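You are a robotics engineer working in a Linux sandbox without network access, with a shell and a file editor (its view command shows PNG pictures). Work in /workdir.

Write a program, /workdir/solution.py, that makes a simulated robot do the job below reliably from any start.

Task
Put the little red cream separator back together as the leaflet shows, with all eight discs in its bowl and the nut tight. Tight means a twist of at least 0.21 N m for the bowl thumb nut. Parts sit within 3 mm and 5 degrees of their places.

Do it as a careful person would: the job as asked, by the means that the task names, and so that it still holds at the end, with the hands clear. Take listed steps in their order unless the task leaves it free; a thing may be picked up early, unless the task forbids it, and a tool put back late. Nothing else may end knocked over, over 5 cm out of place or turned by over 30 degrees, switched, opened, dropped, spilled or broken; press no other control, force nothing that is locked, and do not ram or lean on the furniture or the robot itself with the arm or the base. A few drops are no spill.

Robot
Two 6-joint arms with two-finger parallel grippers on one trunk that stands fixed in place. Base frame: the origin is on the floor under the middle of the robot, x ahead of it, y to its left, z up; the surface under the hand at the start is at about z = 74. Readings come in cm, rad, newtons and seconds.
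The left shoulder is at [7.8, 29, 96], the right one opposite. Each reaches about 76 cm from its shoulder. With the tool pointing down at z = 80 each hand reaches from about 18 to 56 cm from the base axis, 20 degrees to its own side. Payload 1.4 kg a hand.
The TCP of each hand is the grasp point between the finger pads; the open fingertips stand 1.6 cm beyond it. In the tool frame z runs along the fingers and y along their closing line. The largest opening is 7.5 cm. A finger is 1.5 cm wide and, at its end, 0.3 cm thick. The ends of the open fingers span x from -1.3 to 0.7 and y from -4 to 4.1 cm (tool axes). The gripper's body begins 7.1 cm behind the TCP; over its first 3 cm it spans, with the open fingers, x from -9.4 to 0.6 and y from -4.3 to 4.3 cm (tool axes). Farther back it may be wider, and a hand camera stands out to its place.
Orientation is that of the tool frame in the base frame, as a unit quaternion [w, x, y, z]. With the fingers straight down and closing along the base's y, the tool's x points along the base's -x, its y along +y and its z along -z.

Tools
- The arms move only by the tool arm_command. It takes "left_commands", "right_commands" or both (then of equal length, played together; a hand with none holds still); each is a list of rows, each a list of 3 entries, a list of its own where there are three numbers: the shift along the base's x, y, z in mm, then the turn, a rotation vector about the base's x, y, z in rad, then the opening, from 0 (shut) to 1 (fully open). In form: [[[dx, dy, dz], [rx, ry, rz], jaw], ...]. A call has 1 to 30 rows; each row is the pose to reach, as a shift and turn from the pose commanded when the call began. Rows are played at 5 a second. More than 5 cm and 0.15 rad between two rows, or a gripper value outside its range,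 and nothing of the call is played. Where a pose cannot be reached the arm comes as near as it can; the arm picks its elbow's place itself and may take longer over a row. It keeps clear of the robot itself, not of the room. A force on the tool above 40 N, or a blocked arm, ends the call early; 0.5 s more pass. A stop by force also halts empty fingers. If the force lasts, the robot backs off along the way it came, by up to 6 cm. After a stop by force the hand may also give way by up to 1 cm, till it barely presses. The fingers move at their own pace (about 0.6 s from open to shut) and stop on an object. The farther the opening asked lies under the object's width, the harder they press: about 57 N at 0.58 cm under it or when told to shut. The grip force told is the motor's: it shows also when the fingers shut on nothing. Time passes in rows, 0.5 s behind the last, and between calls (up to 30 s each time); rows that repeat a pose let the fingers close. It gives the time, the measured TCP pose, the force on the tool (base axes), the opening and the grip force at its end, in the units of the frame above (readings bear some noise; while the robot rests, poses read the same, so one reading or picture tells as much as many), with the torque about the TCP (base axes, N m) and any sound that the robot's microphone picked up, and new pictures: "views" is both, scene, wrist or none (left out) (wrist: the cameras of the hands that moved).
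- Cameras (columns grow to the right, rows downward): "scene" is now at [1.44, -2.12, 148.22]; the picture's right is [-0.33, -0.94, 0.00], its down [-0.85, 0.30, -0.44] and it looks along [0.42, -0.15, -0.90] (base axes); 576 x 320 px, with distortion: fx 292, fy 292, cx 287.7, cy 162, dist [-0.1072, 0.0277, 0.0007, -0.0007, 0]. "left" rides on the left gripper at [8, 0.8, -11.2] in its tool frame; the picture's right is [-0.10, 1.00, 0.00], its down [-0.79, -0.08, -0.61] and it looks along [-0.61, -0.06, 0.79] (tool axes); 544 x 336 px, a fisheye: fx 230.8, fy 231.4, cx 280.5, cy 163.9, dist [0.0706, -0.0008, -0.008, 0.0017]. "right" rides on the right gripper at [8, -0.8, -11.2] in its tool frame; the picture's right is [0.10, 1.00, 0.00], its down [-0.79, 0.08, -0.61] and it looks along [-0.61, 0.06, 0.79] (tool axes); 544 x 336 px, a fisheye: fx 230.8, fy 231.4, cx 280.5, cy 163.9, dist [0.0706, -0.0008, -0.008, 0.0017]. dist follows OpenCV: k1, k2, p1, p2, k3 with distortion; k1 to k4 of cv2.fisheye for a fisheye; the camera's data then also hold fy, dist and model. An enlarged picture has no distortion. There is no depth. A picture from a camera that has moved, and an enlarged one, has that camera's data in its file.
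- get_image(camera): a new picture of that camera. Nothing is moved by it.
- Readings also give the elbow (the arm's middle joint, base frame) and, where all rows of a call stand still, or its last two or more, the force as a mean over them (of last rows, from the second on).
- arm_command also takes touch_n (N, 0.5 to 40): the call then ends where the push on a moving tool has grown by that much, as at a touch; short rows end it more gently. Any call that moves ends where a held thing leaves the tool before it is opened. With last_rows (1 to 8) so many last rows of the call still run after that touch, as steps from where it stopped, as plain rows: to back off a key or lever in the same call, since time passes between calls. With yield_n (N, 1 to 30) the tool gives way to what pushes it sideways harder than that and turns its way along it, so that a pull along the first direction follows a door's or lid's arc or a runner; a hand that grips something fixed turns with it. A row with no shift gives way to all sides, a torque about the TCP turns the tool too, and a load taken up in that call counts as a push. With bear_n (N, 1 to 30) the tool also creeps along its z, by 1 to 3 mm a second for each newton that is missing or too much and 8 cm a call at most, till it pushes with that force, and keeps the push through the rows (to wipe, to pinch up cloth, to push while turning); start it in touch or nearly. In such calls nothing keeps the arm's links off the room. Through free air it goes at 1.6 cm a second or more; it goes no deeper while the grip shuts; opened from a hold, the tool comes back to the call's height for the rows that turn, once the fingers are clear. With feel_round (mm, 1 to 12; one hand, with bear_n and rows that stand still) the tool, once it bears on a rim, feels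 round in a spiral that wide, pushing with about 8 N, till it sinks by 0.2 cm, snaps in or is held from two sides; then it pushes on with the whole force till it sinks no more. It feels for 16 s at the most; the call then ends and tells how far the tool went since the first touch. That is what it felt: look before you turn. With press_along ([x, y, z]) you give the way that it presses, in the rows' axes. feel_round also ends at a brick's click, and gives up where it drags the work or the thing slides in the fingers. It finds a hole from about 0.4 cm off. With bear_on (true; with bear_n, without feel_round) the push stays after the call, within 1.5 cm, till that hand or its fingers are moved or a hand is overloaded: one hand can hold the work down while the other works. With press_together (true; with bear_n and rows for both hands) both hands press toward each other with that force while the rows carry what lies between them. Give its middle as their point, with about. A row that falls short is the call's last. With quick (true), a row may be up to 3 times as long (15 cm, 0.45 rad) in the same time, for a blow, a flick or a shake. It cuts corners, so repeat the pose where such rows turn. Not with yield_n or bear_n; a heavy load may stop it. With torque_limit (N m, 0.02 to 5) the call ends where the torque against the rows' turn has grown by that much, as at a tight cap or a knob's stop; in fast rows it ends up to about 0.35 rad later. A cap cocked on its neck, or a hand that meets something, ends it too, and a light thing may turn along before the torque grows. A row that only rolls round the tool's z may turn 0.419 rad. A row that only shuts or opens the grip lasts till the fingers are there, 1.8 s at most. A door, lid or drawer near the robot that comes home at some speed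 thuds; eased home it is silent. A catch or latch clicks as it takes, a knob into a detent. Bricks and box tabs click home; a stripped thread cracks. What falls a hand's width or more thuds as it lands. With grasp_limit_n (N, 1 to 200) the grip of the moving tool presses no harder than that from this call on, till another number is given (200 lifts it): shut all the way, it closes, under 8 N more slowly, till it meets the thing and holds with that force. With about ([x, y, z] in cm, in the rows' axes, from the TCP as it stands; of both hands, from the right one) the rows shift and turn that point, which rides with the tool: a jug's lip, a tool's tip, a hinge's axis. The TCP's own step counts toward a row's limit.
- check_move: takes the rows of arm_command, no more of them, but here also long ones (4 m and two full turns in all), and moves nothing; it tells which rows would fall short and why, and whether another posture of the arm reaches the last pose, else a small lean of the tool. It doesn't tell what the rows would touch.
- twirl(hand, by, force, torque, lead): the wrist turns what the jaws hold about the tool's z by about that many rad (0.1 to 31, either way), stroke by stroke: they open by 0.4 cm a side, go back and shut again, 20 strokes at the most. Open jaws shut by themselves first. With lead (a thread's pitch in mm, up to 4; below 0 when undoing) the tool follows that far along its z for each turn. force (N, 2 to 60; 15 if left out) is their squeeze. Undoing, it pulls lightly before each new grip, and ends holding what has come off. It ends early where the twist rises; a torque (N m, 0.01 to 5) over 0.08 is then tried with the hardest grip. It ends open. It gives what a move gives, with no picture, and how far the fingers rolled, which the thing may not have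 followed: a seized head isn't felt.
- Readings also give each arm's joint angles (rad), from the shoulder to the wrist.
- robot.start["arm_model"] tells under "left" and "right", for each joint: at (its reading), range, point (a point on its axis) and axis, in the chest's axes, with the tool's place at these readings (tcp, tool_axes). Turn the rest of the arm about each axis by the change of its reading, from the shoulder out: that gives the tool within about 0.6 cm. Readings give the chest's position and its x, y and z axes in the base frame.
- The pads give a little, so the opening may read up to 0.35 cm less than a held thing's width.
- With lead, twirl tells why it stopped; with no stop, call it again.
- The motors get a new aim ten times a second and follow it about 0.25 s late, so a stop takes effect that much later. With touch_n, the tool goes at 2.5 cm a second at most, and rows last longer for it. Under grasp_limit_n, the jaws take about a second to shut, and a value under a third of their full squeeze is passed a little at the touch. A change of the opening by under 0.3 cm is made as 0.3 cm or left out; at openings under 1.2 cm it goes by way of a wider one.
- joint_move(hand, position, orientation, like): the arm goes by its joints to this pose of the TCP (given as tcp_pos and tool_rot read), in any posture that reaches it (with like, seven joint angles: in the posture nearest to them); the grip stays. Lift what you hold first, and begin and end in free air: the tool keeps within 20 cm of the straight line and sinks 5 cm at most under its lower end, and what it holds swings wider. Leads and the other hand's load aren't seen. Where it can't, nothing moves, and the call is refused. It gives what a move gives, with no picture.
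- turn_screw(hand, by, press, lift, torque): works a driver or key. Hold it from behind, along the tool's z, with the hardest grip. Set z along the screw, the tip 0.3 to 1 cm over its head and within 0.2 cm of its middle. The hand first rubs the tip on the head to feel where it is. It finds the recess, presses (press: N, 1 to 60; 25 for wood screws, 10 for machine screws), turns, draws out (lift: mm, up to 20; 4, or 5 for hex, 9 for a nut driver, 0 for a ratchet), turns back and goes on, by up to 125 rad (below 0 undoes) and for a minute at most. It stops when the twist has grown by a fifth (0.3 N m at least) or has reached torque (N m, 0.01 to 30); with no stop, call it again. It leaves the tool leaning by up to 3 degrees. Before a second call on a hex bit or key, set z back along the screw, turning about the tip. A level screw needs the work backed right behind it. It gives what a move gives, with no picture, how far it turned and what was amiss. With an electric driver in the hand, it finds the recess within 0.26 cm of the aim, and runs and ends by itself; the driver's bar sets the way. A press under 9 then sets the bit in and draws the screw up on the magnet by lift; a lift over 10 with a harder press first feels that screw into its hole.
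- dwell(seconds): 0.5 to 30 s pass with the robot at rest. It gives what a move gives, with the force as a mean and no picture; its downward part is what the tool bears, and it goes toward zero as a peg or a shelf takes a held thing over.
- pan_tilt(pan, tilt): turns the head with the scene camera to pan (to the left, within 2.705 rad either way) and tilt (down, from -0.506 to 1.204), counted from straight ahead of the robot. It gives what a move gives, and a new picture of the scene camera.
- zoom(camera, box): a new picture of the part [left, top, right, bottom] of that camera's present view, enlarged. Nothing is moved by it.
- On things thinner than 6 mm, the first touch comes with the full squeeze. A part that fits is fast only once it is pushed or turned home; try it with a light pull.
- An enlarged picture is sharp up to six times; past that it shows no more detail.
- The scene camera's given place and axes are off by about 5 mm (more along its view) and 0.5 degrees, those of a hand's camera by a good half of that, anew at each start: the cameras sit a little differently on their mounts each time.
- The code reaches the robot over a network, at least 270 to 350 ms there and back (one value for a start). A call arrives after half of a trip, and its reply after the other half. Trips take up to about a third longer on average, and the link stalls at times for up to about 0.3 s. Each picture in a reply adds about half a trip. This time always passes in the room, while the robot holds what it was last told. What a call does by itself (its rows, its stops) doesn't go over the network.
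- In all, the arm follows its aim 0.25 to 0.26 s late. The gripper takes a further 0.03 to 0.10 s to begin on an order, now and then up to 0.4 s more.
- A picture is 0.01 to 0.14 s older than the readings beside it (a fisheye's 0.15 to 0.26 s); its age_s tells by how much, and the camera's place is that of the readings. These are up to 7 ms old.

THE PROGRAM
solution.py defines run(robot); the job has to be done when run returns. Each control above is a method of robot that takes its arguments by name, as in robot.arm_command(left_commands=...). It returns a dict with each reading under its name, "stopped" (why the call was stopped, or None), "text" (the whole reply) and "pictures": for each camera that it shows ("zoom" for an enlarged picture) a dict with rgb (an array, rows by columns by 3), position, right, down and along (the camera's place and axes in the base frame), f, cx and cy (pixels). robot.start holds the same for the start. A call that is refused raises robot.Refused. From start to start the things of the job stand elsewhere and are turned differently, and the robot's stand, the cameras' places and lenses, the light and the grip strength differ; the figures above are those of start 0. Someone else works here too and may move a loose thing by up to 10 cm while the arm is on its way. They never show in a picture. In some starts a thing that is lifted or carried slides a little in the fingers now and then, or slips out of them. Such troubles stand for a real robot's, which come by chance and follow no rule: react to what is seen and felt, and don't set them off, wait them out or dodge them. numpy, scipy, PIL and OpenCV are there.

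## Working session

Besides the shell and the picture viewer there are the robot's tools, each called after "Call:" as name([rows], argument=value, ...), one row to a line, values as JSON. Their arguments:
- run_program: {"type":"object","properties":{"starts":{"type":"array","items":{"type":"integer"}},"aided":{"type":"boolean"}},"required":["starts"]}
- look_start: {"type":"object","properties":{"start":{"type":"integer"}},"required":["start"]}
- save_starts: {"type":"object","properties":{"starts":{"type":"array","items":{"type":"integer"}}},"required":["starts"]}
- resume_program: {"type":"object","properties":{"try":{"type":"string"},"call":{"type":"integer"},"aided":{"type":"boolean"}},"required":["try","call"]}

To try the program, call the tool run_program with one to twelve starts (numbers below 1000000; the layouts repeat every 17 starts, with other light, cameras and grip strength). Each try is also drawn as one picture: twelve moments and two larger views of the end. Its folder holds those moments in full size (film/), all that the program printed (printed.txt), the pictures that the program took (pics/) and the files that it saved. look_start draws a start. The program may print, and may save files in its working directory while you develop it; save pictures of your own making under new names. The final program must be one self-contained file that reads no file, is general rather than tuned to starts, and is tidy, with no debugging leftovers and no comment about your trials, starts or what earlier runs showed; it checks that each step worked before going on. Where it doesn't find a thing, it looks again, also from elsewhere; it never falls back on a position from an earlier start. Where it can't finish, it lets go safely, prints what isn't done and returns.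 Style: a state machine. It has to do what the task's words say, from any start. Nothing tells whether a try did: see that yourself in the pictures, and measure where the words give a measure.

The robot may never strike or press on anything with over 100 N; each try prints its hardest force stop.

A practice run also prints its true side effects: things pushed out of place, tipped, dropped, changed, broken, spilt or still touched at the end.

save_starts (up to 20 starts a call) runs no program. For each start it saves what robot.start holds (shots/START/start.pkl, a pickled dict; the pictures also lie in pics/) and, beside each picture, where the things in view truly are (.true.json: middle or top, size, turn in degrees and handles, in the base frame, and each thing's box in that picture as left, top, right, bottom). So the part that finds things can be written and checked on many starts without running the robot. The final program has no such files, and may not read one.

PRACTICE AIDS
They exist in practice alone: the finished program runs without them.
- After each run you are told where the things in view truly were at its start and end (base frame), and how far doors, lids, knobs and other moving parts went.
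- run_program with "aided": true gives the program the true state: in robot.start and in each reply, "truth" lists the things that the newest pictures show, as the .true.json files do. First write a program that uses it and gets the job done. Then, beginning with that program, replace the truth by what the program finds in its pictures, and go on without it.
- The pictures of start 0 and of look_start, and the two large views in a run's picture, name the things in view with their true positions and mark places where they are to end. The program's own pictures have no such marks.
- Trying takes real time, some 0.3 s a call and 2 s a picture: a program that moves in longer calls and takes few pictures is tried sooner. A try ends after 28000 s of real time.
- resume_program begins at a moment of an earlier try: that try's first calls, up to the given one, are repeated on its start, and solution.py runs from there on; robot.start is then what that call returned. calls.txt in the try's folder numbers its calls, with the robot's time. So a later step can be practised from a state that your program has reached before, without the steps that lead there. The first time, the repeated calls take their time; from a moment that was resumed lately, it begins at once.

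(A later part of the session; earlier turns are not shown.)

View /workdir/dev/out/a.png

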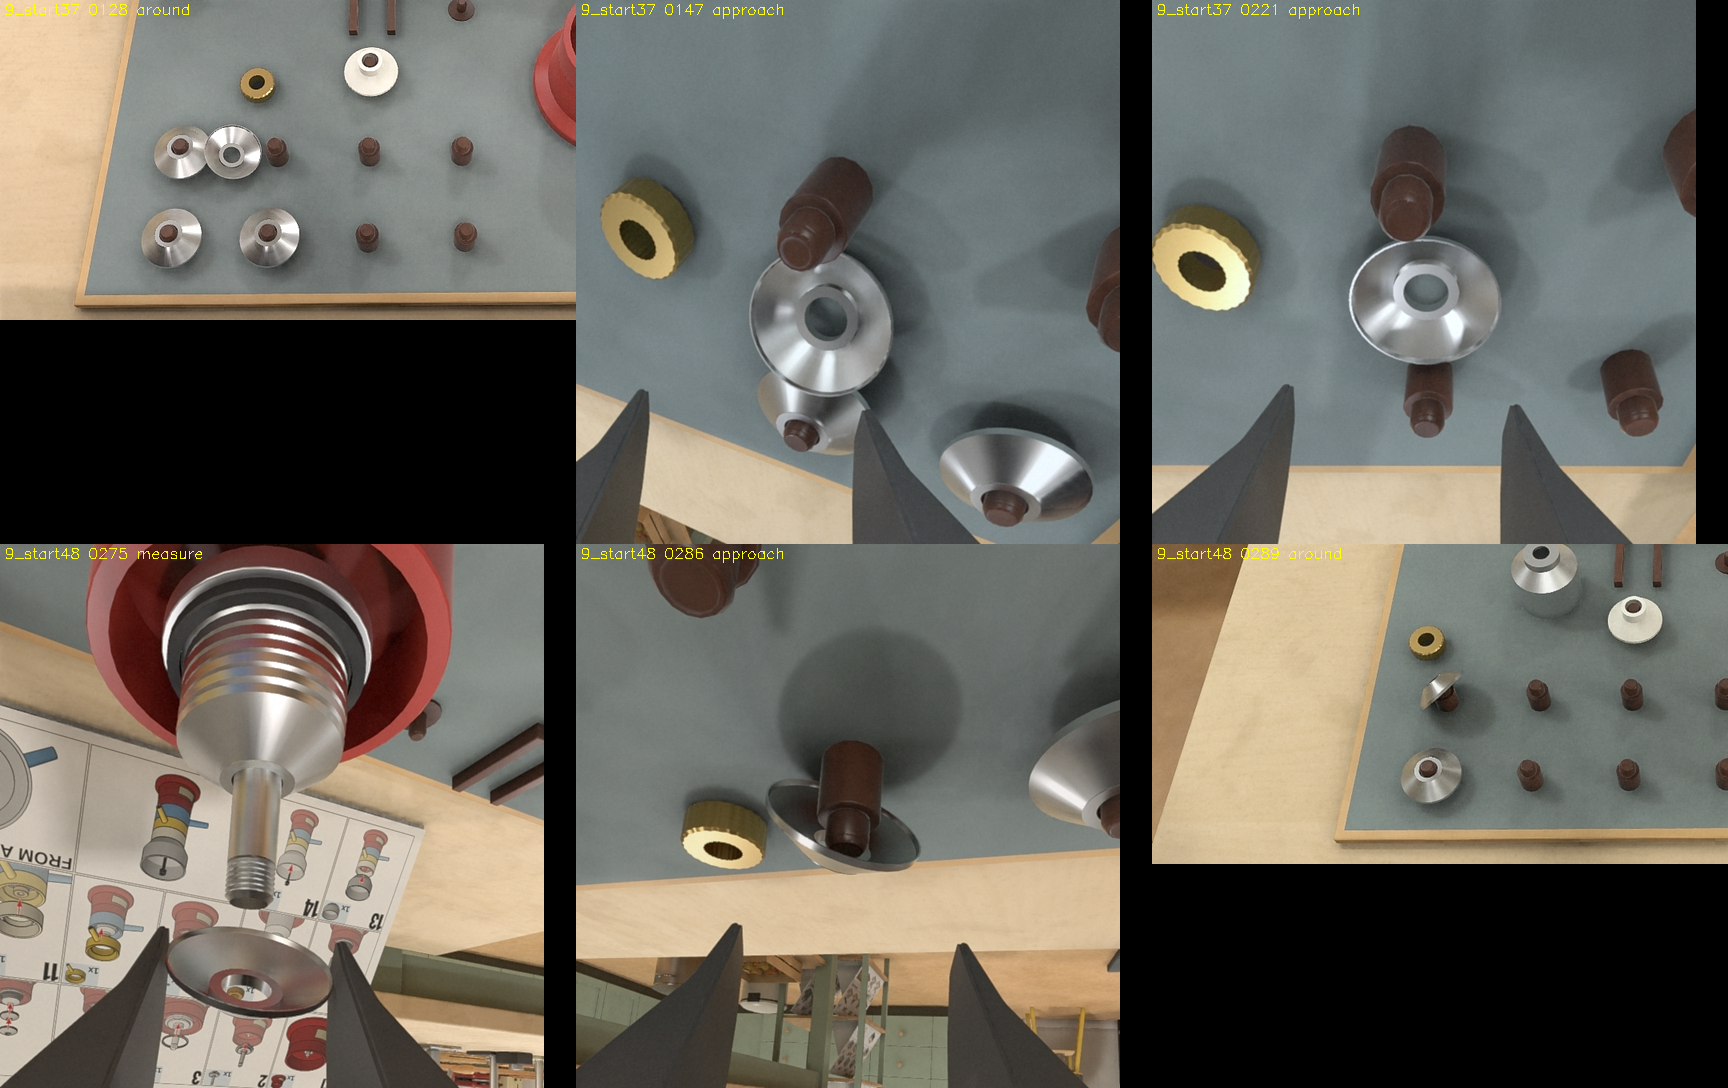

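```bash
cd /workdir; wc -l dev/src/*.py; ls dev; ls
```

```text
   324 dev/src/a_geometry.py
   276 dev/src/b_vision.py
   197 dev/src/c_parts.py
   368 dev/src/d_arm.py
   248 dev/src/e_world.py
   172 dev/src/f_plan.py
   668 dev/src/g_job.py
  2253 total
base.py
build.sh
core.py
dbg.py
draw.py
e1.py
e2.py
e3.py
e4.py
ed.py
fault.py
g1.py
g2.py
g3.py
g4.py
g5.py
g6.py
g7.py
g8.py
ins.py
lag.py
lay.py
lg.sh
mock.py
mont.py
out
plot.py
rec.py
refine.py
resume.sh
shapes0.py
show.py
src
src_v6
src_v7
src_v8
t1.py
t10.py
t11.py
t12.py
t13.py
t14.py
t15.py
t16.py
t17.py
t18.py
t19.py
t2.py
t20.py
t21.py
t22.py
t23.py
t24.py
t25.py
t26.py
t27.py
t28.py
t3.py
t30.py
t31.py
t32.py
t33.py
t34.py
t35.py
t36.py
t37.py
t38.py
t39.py
t4.py
t40.py
t5.py
t6.py
t7.py
t8.py
t9.py
tab.py
vis0.py
x1.py
x10.py
x11.py
x2.py
x3.py
x3p.py
x4.py
x5.py
x6.py
x7.py
x8.py
x9.py
__pycache__
dev
pics
runs
shots
solution.py
start0
```

```bash
cd /workdir; cat dev/src/a_geometry.py dev/src/b_vision.py
```

```text
"""Puts the little cream separator together as its leaflet shows.

All parts are solids of revolution.  Their outlines are fitted to the edges in the pictures: the
scene camera maps the table, and the hand cameras calibrate the arms, measure each part before it
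is gripped, while it is held and after it is seated.  Lengths are in cm, poses are 4 x 4 matrices
in the base frame.
"""
import contextlib
import itertools
from dataclasses import dataclass, replace

import cv2
import numpy as np
from scipy.spatial import ConvexHull
from scipy.spatial.transform import Rotation

DEG = np.pi / 180
UP = np.array([0.0, 0.0, 1.0])


# ---------------------------------------------------------------- rigid motions

def pose(position=(0, 0, 0), rotation=np.eye(3)):
    T = np.zeros(np.broadcast_shapes(np.shape(position)[:-1], np.shape(rotation)[:-2]) + (4, 4))
    T[..., :3, :3], T[..., :3, 3], T[..., 3, 3] = rotation, position, 1
    return T


def turn(vector):
    return Rotation.from_rotvec(vector).as_matrix()


def rotation_vector(R):
    return Rotation.from_matrix(R).as_rotvec()


def orthonormal(axes):
    """The rotation whose columns come nearest to the three axes."""
    u, _, v = np.linalg.svd(np.array(axes, float).T)
    return u @ v


def inverse(T):
    return np.linalg.inv(T)


def apply(T, points):
    return np.asarray(points) @ T[:3, :3].T + T[:3, 3]


def apply_all(poses, points):
    """Each of an array of poses applied to all the points."""
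    return points @ poses[:, :3, :3].transpose(0, 2, 1) + poses[:, None, :3, 3]


def raised(T, height):
    """The pose moved straight up."""
    return pose(UP * height) @ T


def spin(angle):
    return pose(rotation=turn(np.multiply.outer(angle, UP)))


def motion(twist, pivot):
    """The rigid motion that turns about the pivot by twist[3:] and then shifts by twist[:3]."""
    R = turn(twist[3:])
    return pose(pivot + twist[:3] - pivot @ R.T, R)


def twist_of(D, pivot):
    return np.r_[apply(D, pivot) - pivot, rotation_vector(D[:3, :3])]


def twist_to(T, goal):
    """Shift and turn that lead from one pose to another."""
    return twist_of(goal @ inverse(T), T[:3, 3])


def sizes(twist):
    """The level shift, the upright shift and the turn of a twist."""
    return np.array([np.linalg.norm(twist[:2]), abs(twist[2]), np.linalg.norm(twist[3:])])


def level_distance(a, b):
    return np.linalg.norm((a - b)[..., :2], axis=-1)


def unit(v):
    return v / (np.linalg.norm(v, axis=-1, keepdims=True) + 1e-12)


def wrap(angle):
    return (angle + np.pi) % (2 * np.pi) - np.pi


def swing(a, b):
    """The smallest rotation that takes direction a to direction b."""
    axis = np.cross(a, b)
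    return turn(unit(axis) * np.arctan2(np.linalg.norm(axis), a @ b))


def angle_between(a, b):
    return np.arctan2(np.linalg.norm(np.cross(a, b)), a @ b)


def yaw_of(T):
    return np.arctan2(T[1, 0] - T[0, 1], T[0, 0] + T[1, 1])


def carried(offset):
    """Turns a twist about one point into the same twist about the point at this offset from it."""
    matrix = np.eye(6)
    matrix[:3, 3:] = np.cross(np.eye(3), offset).T
    return matrix


def spread(shift, angle, axes=None):
    """Covariance of a twist from its standard deviations, given along the axes."""
    sigma = np.r_[np.broadcast_to(shift, 3), np.broadcast_to(angle, 3)]
    frame = np.kron(np.eye(2), np.eye(3) if axes is None else axes)
    return frame @ np.diag(sigma ** 2) @ frame.T


# ---------------------------------------------------------------- shapes

class Lathe:
    """A solid of revolution about z.  Its profile runs counter-clockwise in the (r, z) plane."""

    def __init__(self, profile, smooth=()):
        self.start = np.array(profile, float)
        self.end = np.roll(self.start, -1, 0)
        self.length = np.linalg.norm(self.end - self.start, axis=1)
        self.along = unit(self.end - self.start)
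        self.normal = self.along[:, ::-1] * [1, -1]
        self.radius, self.height = self.start.max(0)
        self.middle = UP * self.height / 2
        corners = unit(self.normal + np.roll(self.normal, 1, 0))
        circles = []
        for i, (corner, outward) in enumerate(zip(self.start, corners)):
            if corner[0] > 0 and i not in smooth:
                count = int(np.clip(corner[0] * 24, 24, 96))
                angles = (np.arange(count) + 0.5) * 2 * np.pi / count
                circles.append((self.revolve(corner, angles), self.revolve((1, 0), angles + np.pi / 2),
                                self.revolve(outward, angles)))
        self.circles = [np.concatenate(column) for column in zip(*circles)]

    @staticmethod
    def revolve(rz, angle):
        r, z = np.asarray(rz, float).T
        return np.stack(np.broadcast_arrays(r * np.cos(angle), r * np.sin(angle), z), -1)

    def outline(self, eye):
        """Points and tangents of the creases and silhouettes that are seen from the eye."""
        pieces = [self.circles]
        distance, azimuth = np.hypot(eye[0], eye[1]) + 1e-9, np.arctan2(eye[1], eye[0])
        for start, along, normal, length in zip(self.start, self.along, self.normal, self.length):
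            if normal[0] < 0.05 or length < 0.25:
                continue
            cosine = (normal[0] * start[0] + normal[1] * (start[1] - eye[2])) / (normal[0] * distance)
            if abs(cosine) < 0.98:
                count = int(length / 0.2)
                rz = start + np.outer((np.arange(count) + 0.5) * length / count, along)
                for side in (-1, 1):
                    angles = np.full(count, azimuth + side * np.arccos(cosine))
                    pieces.append([self.revolve(v, angles) for v in (rz, along, normal)])
        points, tangents, outward = [np.concatenate(column) for column in zip(*pieces)]
        seen = ~self.hides(points + 0.012 * outward, eye)
        return points[seen], tangents[seen]

    def surface(self, eye):
        """Points spread evenly over the faces that are seen from the eye."""
        area = np.cumsum(self.length * (self.start[:, 0] + self.end[:, 0]))
        k = np.arange(240)
        face = np.searchsorted(area, (k + 0.5) / len(k) * area[-1])
        rz = self.start[face] + (self.end - self.start)[face] * (0.25 + 0.5 * (k * 0.7549 % 1))[:, None]
        points = self.revolve(rz + 0.012 * self.normal[face], k * 2.39996)
        return points[~self.hides(points, eye)]

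    def hides(self, points, eye):
        """Tells for each point whether the solid lies between it and the eye."""
        ray = eye - points
        z, dz = points[:, 2:], ray[:, 2:] + 1e-9
        pp, pd, dd = [(a[:, :2] * b[:, :2]).sum(1, keepdims=True)
                      for a, b in ((points, points), (points, ray), (ray, ray))]
        low, high = np.minimum(self.start, self.end), np.maximum(self.start, self.end)
        flat = low[:, 1] == high[:, 1]
        t = (low[flat, 1] - z) / dz
        r2 = pp + 2 * t * pd + t * t * dd
        hit = ((t > 0) & (t < 1) & (r2 >= low[flat, 0] ** 2) & (r2 <= high[flat, 0] ** 2)).any(1)
        cone = ~flat & (high[:, 0] > 0)
        slope = self.along[cone, 0] / self.along[cone, 1]
        r, dr = self.start[cone, 0] + slope * (z - self.start[cone, 1]), slope * dz
        a, b = dd - dr * dr + 1e-12, pd - r * dr
        square = b * b - a * (pp - r * r)
        root = np.sqrt(np.maximum(square, 0))
        for t in ((root - b) / a, (-root - b) / a):
            level = z + t * dz
            hit |= ((square > 0) & (t > 0) & (t < 1) & (level >= low[cone, 1]) & (level <= high[cone, 1])).any(1)
        return hit

    def distance(self, points):
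        """Distance of the points from the solid, negative inside; only a lower bound where it is large."""
        rz = np.stack([np.hypot(points[..., 0], points[..., 1]), points[..., 2]], -1)
        distance = np.maximum(rz[..., 0] - self.radius, np.abs(rz[..., 1] - self.height / 2) - self.height / 2)
        near = distance < 6
        faces = self.start[:, 0] + self.end[:, 0] > 0
        way, along, length = rz[near][:, None] - self.start[faces], self.along[faces], self.length[faces]
        gaps = np.linalg.norm(way - np.clip((way * along).sum(2), 0, length)[..., None] * along, axis=2)
        level = (way[..., 1] > 0) != (way[..., 1] > length * along[:, 1])
        crossings = level & ((way * self.normal[faces]).sum(2) * along[:, 1] < 0)
        distance[near] = gaps.min(1) * (1 - 2 * (crossings.sum(1) % 2))
        return distance


class Wire:
    """Straight edges that hide nothing."""

    def __init__(self, corners, step=0.6):
        points, tangents = [], []
        for a, b in zip(np.array(corners[:-1], float), np.array(corners[1:], float)):
            count = max(1, int(np.linalg.norm(b - a) / step))
            points.append(a + np.outer((np.arange(count) + 0.5) / count, b - a))
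            tangents.append(np.tile(unit(b - a), (count, 1)))
        self.points, self.tangents = np.concatenate(points), np.concatenate(tangents)

    def outline(self, eye):
        return self.points, self.tangents

    def hides(self, points, eye):
        return np.zeros(len(points), bool)

    def distance(self, points):
        return np.full(points.shape[:-1], np.inf)


class Block:
    """A convex solid without an outline."""

    def __init__(self, corners, margin=0.0):
        self.planes = ConvexHull(corners).equations - [0, 0, 0, margin]

    def hides(self, points, eye):
        height = points @ self.planes[:, :3].T + self.planes[:, 3]
        rate = (eye - points) @ self.planes[:, :3].T + 1e-12
        t = -height / rate
        return np.where(rate < 0, t, 0).max(1).clip(0) < np.where(rate > 0, t, 1).min(1).clip(None, 1)

    def distance(self, points):
        return (points @ self.planes[:, :3].T + self.planes[:, 3]).max(-1)


class Body:
    """Shapes that are fixed to each other, at a pose."""

    def __init__(self, pieces, T):
        self.pieces, self.T = pieces, T

    @property
    def position(self):
        return self.T[:3, 3]

    @property
    def axis(self):
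        return self.T[:3, 2]

    @property
    def top(self):
        return self.points()[:, 2].max()

    def points(self):
        """Points round the body's creases."""
        return np.concatenate([apply(frame, shape.circles[0][::5]) for shape, frame, _ in self.placed()
                               if isinstance(shape, Lathe)])

    @property
    def middle(self):
        shape, offset = self.pieces[0]
        return apply(self.T @ offset, shape.middle)

    def placed(self):
        for shape, offset in self.pieces:
            frame = self.T @ offset
            yield shape, frame, inverse(frame)

    def outline(self, eye):
        points, tangents = [], []
        for k, (shape, frame, back) in enumerate(self.placed()):
            p, t = shape.outline(apply(back, eye))
            p, t = apply(frame, p), t @ frame[:3, :3].T
            seen = ~Body(self.pieces[:k] + self.pieces[k + 1:], self.T).hides(p, eye)
            points.append(p[seen])
            tangents.append(t[seen])
        return np.concatenate(points), np.concatenate(tangents)

    def surface(self, eye):
        shape, frame, back = next(self.placed())
        return apply(frame, shape.surface(apply(back, eye)))

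    def hides(self, points, eye):
        hit = np.zeros(len(points), bool)
        for shape, _, back in self.placed():
            local, origin = apply(back, points), apply(back, eye)
            near = np.ones(len(points), bool)
            if isinstance(shape, Lathe):
                miss = np.linalg.norm(np.cross(shape.middle - origin, unit(local - origin)), axis=1)
                near = miss < np.hypot(shape.radius, shape.height / 2)
            if near.any():
                hit[near] |= shape.hides(local[near], origin)
        return hit

    def distance(self, points):
        return np.min([shape.distance(apply(back, points)) for shape, _, back in self.placed()], 0)

    def distance_from_above(self, points):
        """Like distance, but the space under the body's widest level counts as taken."""
        rim = self.points()
        reach = level_distance(rim, self.position)
        return self.distance(np.maximum(points, [-np.inf, -np.inf, rim[reach > reach.max() - 0.3, 2].mean()]))


def solid(shape):
    return [(shape, np.eye(4))]


# ---------------------------------------------------------------- pictures

def camera_pose(data):
    return pose(data["position"], orthonormal([data["right"], data["down"], data["along"]]))


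class Picture:
    """An image with its camera; T holds the camera's right, down and viewing axes."""

    def __init__(self, data):
        self.T = camera_pose(data)
        self.focal = np.array([data["f"], data.get("fy", data["f"])])
        self.centre = np.array([data["cx"], data["cy"]])
        self.lens, self.k = data.get("model"), data.get("dist")
        self.rgb = np.asarray(data["rgb"])[..., :3]
        self.size = np.array(self.rgb.shape[1::-1])
        self.tone = cv2.GaussianBlur(16 * np.sqrt(self.rgb.astype(np.float32) + 8), (0, 0), 0.8)
        self.grain = 3 + 3 * float(np.median(np.linalg.norm(self.tone[::4, 1::4] - self.tone[::4, :-1:4], axis=-1)))
        self.maps = {}

    @property
    def eye(self):
        return self.T[:3, 3]

    def project(self, points):
        local = (np.asarray(points) - self.eye) @ self.T[:3, :3]
        k = self.k
        if self.lens == "fisheye":
            r = np.linalg.norm(local[..., :2], axis=-1, keepdims=True) + 1e-9
            t = np.arctan2(r, local[..., 2:])
            plane = local[..., :2] / r * t * (1 + k[0] * t ** 2 + k[1] * t ** 4 + k[2] * t ** 6 + k[3] * t ** 8)
        else:
            plane = local[..., :2] / np.maximum(local[..., 2:], 1e-3)
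            if self.lens is not None:
                r2 = np.minimum((plane ** 2).sum(-1, keepdims=True), 3)
                skew = np.array([k[3], k[2]])
                plane = plane * (1 + k[0] * r2 + k[1] * r2 ** 2 + 2 * (plane @ skew)[..., None]) + r2 * skew
        return plane * self.focal + self.centre

    def shows(self, pixels, margin=3):
        return ((pixels > margin) & (pixels < self.size - 1 - margin)).all(-1)

    def sample(self, pixels, image=None):
        flat = pixels.reshape(-1, 2).astype(np.float32)
        grid = np.resize(flat, (len(flat) // 1024 + 1, 1024, 2))
        values = cv2.remap(self.tone if image is None else image, grid, None, cv2.INTER_LINEAR,
                           borderMode=cv2.BORDER_REPLICATE)
        return values.reshape(-1, 3)[:len(flat)].reshape(*pixels.shape[:-1], 3)

    def coloured(self, pixels, colour):
        """Tells which pixels have the colour."""
        if colour not in self.maps:
            smooth = cv2.blur(self.rgb, (2, 2)).astype(np.float32)
            self.maps[colour] = np.pad(COLOURS[colour](*smooth.transpose(2, 0, 1)), 1)
        at = np.clip(pixels + 1.5, 0, self.size + 1).astype(int)
        return self.maps[colour][at[..., 1], at[..., 0]]

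    def trace(self, points, tangents):
        """Pixels of outline points and the outline's normals there."""
        pixels = self.project(points)
        return pixels, unit(self.project(points + 0.01 * tangents) - pixels)[:, ::-1] * [-1, 1]

    def edges(self, pixels, normals, reach):
        """Offset along each normal to the likeliest edge within reach, and its strength (0 to 1)."""
        offsets = np.arange(-reach - 1, reach + 1.01, 0.5)
        line = pixels[:, None] + offsets[:, None] * normals[:, None]
        aside = 1.5 * normals[:, None, ::-1] * [1, -1]
        left, middle, right = self.sample(np.stack([line - aside, line, line + aside]))
        mean = (left + middle + right) / 3
        across = np.linalg.norm(mean[:, 2:] - mean[:, :-2], axis=-1)
        along = np.linalg.norm(right - left, axis=-1)[:, 2:-2] / 3
        before, here, after = across[:, :-2], across[:, 1:-1], across[:, 2:]
        sharp = np.maximum(here - 1.5 * along, 0) * (here >= before) * (here > after)
        strength = sharp ** 2 / (sharp ** 2 + self.grain ** 2)
        best = np.arange(len(pixels)), (strength * np.exp(-(offsets[2:-2] / reach) ** 2)).argmax(1)
        bend = np.minimum(before[best] - 2 * here[best] + after[best], -1e-6)
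        fine = np.clip(0.25 * (before[best] - after[best]) / bend, -0.5, 0.5)
        return offsets[2:-2][best[1]] + fine, strength[best] * self.shows(pixels)

    def evidence(self, pixels, normals, blur):
        """How much more than its surroundings the picture has of edges with these normals."""
        if blur not in self.maps:
            gx, gy = [cv2.Sobel(self.tone, cv2.CV_32F, *order) / 8 for order in ((1, 0), (0, 1))]
            xx, yy, xy = [(a * b).sum(2) for a, b in ((gx, gx), (gy, gy), (gx, gy))]
            energy = xx + yy + 1e-6
            strength, cos2, sin2 = energy / (energy + self.grain ** 2), (xx - yy) / energy, 2 * xy / energy
            layers = []
            for angle in np.arange(8) * np.pi / 4:
                fit = np.square(np.square(0.5 + 0.5 * (cos2 * float(np.cos(angle)) + sin2 * float(np.sin(angle)))))
                layer = cv2.GaussianBlur(strength * fit, (0, 0), blur)
                layers.append(layer - cv2.blur(layer, (int(10 * blur) | 1,) * 2))
            self.maps[blur] = np.pad(np.stack(layers), ((0, 0), (1, 1), (1, 1)))
        direction = np.round(np.arctan2(normals[..., 1], normals[..., 0]) * 8 / np.pi).astype(int) % 8
        at = np.clip(pixels + 1.5, 0, self.size + 1).astype(int)
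        return self.maps[blur][direction, at[..., 1], at[..., 0]]


# ---------------------------------------------------------------- fitting outlines

@dataclass
class Fit:
    twist: np.ndarray     # lays the bodies on what the picture shows
    info: np.ndarray      # information that the picture gives about the twist
    support: float        # share of the visible outline that lies on edges
    count: int            # visible outline points


def visible_outline(picture, bodies, screens, margin=3):
    points, tangents = [np.zeros((0, 3))], [np.zeros((0, 3))]
    for body in bodies:
        p, t = body.outline(picture.eye)
        seen = picture.shows(picture.project(p), margin) & ((p - picture.eye) @ picture.T[:3, 2] > 1)
        p, t = p[seen], t[seen]
        for other in itertools.chain(bodies, screens):
            if other is not body and len(p):
                seen = ~other.hides(p + 0.03 * unit(picture.eye - p), picture.eye)
                p, t = p[seen], t[seen]
        points.append(p)
        tangents.append(t)
    return np.concatenate(points), np.concatenate(tangents)


def displaced(bodies, move):
    return [Body(body.pieces, move @ body.T) for body in bodies]


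def pixel_rates(picture, points, pivot):
    """Derivative of the pixels by a twist about the pivot: points by 2 by 6."""
    here = picture.project(points)
    shift = np.stack([picture.project(points + 1e-3 * axis) - here for axis in np.eye(3)], -1) * 1e3
    return np.concatenate([shift, np.cross((points - pivot)[:, None], shift)], -1)


def snap(picture, outline, pivot, prior, twist, reaches):
    """Draws an outline, given at twist zero, onto the edges.  prior: information about the twist."""
    points, tangents = outline
    noise = 1.0 + len(points) / 100
    info = np.zeros((6, 6))
    for reach in reaches:
        move = motion(twist, pivot)
        moved = apply(move, points)
        pixels, normals = picture.trace(moved, tangents @ move[:3, :3].T)
        offset, strength = picture.edges(pixels, normals, reach)
        rates = np.einsum("ni,nij->nj", normals, pixel_rates(picture, moved, pivot + twist[:3]))
        step, scale = np.zeros(6), max(0.8, reach / 2.5)
        for _ in range(4):
            weighted = rates.T * (strength / (1 + ((offset - rates @ step) / scale) ** 2) ** 2 / noise)
            info = weighted @ rates
            step = np.linalg.solve(info + prior, weighted @ offset - prior @ twist)
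        twist = twist + step
    agreement = strength * np.exp(-0.5 * ((offset - rates @ step) / 0.9) ** 2)
    return twist, info, float(agreement.mean())


def guesses(picture, outline, pivot, covariance, count):
    """Twists within the covariance at which the outline falls on many edges, best first."""
    thin = max(1, len(outline[0]) // 300)
    points, tangents = outline[0][::thin], outline[1][::thin]
    rates = pixel_rates(picture, points, pivot)
    root = np.linalg.cholesky(covariance)
    values, vectors = np.linalg.eigh(np.einsum("nia,nib->ab", rates @ root, rates @ root) / len(points))
    blur = 2.0 if values[-1] < 20 ** 2 else 3.0
    ranges = [np.arange(-n, n + 1) * 1.4 * blur / sigma for sigma in np.sqrt(values[-4:] + 1e-9)
              for n in [min(int(2.7 * sigma / (1.4 * blur)), 30)]]
    grid = np.stack(np.meshgrid(*ranges), -1).reshape(-1, 4)
    grid = grid[np.argsort((grid ** 2).sum(1))[:30000]]
    grid = grid[(grid ** 2).sum(1) < 3.2 ** 2]
    twists = grid @ (root @ vectors[:, -4:]).T
    pixels, normals = picture.trace(points, tangents)
    scores = np.concatenate([picture.evidence(pixels + np.einsum("nij,kj->kni", rates, chunk), normals, blur).mean(1)
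                             for chunk in np.array_split(twists, len(twists) // 2000 + 1)])
    scores = scores * (1 - 0.015 * (grid ** 2).sum(1))
    chosen = []
    while len(chosen) < count and scores.max() > -np.inf:
        best = scores.argmax()
        chosen.append(twists[best])
        scores[(grid - grid[best]) ** 2 @ values[-4:] < (2.5 * blur) ** 2] = -np.inf
    return chosen


def match(picture, bodies, screens, pivot, covariance, tries=3):
    """Fits the bodies as one rigid group to the picture.  The screens hide them and stay put."""
    prior = np.linalg.inv(covariance)
    outline = visible_outline(picture, bodies, screens)
    if len(outline[0]) < 20:
        return Fit(np.zeros(6), np.zeros((6, 6)), 0.0, 0)
    coarse = [part[::max(1, len(part) // 400)] for part in outline]
    starts = guesses(picture, outline, pivot, covariance, tries) if tries else [np.zeros(6)]
    results = [snap(picture, coarse, pivot, prior, start, (7, 5, 4, 3, 2)) for start in starts]
    twist = max(results, key=lambda r: r[2] - 0.002 * r[0] @ prior @ r[0])[0]
    move = motion(twist, pivot)
    points, tangents = visible_outline(picture, displaced(bodies, move), screens)
    if len(points) < 20:
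        return Fit(np.zeros(6), np.zeros((6, 6)), 0.0, 0)
    outline = apply(inverse(move), points), tangents @ move[:3, :3]
    twist, info, support = snap(picture, outline, pivot, prior, twist, (3, 2, 2))
    return Fit(twist, info, support, len(points))


def search(picture, kind, guess, reach, count):
    """Likely poses of a part, best first: the guess, shifted level by up to reach (x, y)."""
    centre = guess[:3, 3]
    distance = np.linalg.norm(centre - picture.eye)
    tile = distance / 7
    cells = int(np.ceil(picture.focal[0] / 7 / 3.5))
    steps = (np.arange(cells) + 0.5) * tile / cells - tile / 2
    offsets = np.stack(np.meshgrid(steps, steps, 0), -1).reshape(-1, 3)
    places, scores = [np.zeros((0, 3))], [np.zeros(0)]
    for x, y in itertools.product(*[np.arange(-r + tile / 2, r + tile / 2, tile) for r in reach]):
        body = Body(solid(kind.shape), pose((x, y, 0)) @ guess)
        if not picture.shows(picture.project(body.middle), -picture.focal[0] / 14):
            continue
        surface = body.surface(picture.eye)
        surface = surface[::max(1, len(surface) // 24)]
        share = picture.coloured(picture.project(surface + offsets[:, None]), kind.colour).mean(1)
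        likely = share > 0.4
        if likely.any():
            points, tangents = body.outline(picture.eye)
            thin = max(1, len(points) // 100)
            pixels, normals = picture.trace(points[::thin], tangents[::thin])
            shifts = picture.project(body.middle + offsets[likely]) - picture.project(body.middle)
            places.append(body.position + offsets[likely])
            scores.append(picture.evidence(pixels + shifts[:, None], normals, 2.0).mean(1) * share[likely])
    places, scores = np.concatenate(places), np.concatenate(scores)
    best = []
    while len(best) < count and len(scores) and scores.max() > 0.02:
        place = places[scores.argmax()]
        best.append(pose(place, guess[:3, :3]))
        scores[np.linalg.norm(places - place, axis=1) < 0.7 * kind.shape.radius] = 0
    return best


# ---------------------------------------------------------------- what is known, and how well

class Belief:
    """One Kalman filter over the errors of all its members: arms, scene camera and parts.

    A measured quantity is given as rates: for each member, its derivative by that member's error.
    """

    def __init__(self):
        self.slots, self.covariance = {}, np.zeros((0, 0))

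    def matrix(self, rates):
        matrix = np.zeros((len(next(iter(rates.values()))), len(self.covariance)))
        for member, block in rates.items():
            matrix[:, self.slots[member]] = block
        return matrix

    def uncertainty(self, rates):
        matrix = self.matrix(rates)
        return matrix @ self.covariance @ matrix.T

    def renew(self, member, noise, rates=None):
        """From now on the member's error is this quantity plus noise."""
        if member not in self.slots:
            self.slots[member] = slice(len(self.covariance), len(self.covariance) + len(noise))
            self.covariance = np.pad(self.covariance, (0, len(noise)))
        slot = self.slots[member]
        change = np.eye(len(self.covariance))
        change[slot] = self.matrix(rates) if rates else 0
        self.covariance = change @ self.covariance @ change.T
        self.covariance[slot, slot] += noise

    def loosen(self, member, noise):
        self.covariance[self.slots[member], self.slots[member]] += noise

    def update(self, rates, prior, fit):
        """Takes in a fit that was made with this prior: the quantity's uncertainty plus the fit's own noise."""
        gain = self.covariance @ self.matrix(rates).T @ np.linalg.inv(prior)
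        self.covariance -= gain @ (prior - np.linalg.inv(np.linalg.inv(prior) + fit.info)) @ gain.T
        self.covariance = (self.covariance + self.covariance.T) / 2
        step = gain @ fit.twist
        for member, slot in self.slots.items():
            member.correct(step[slot])
```

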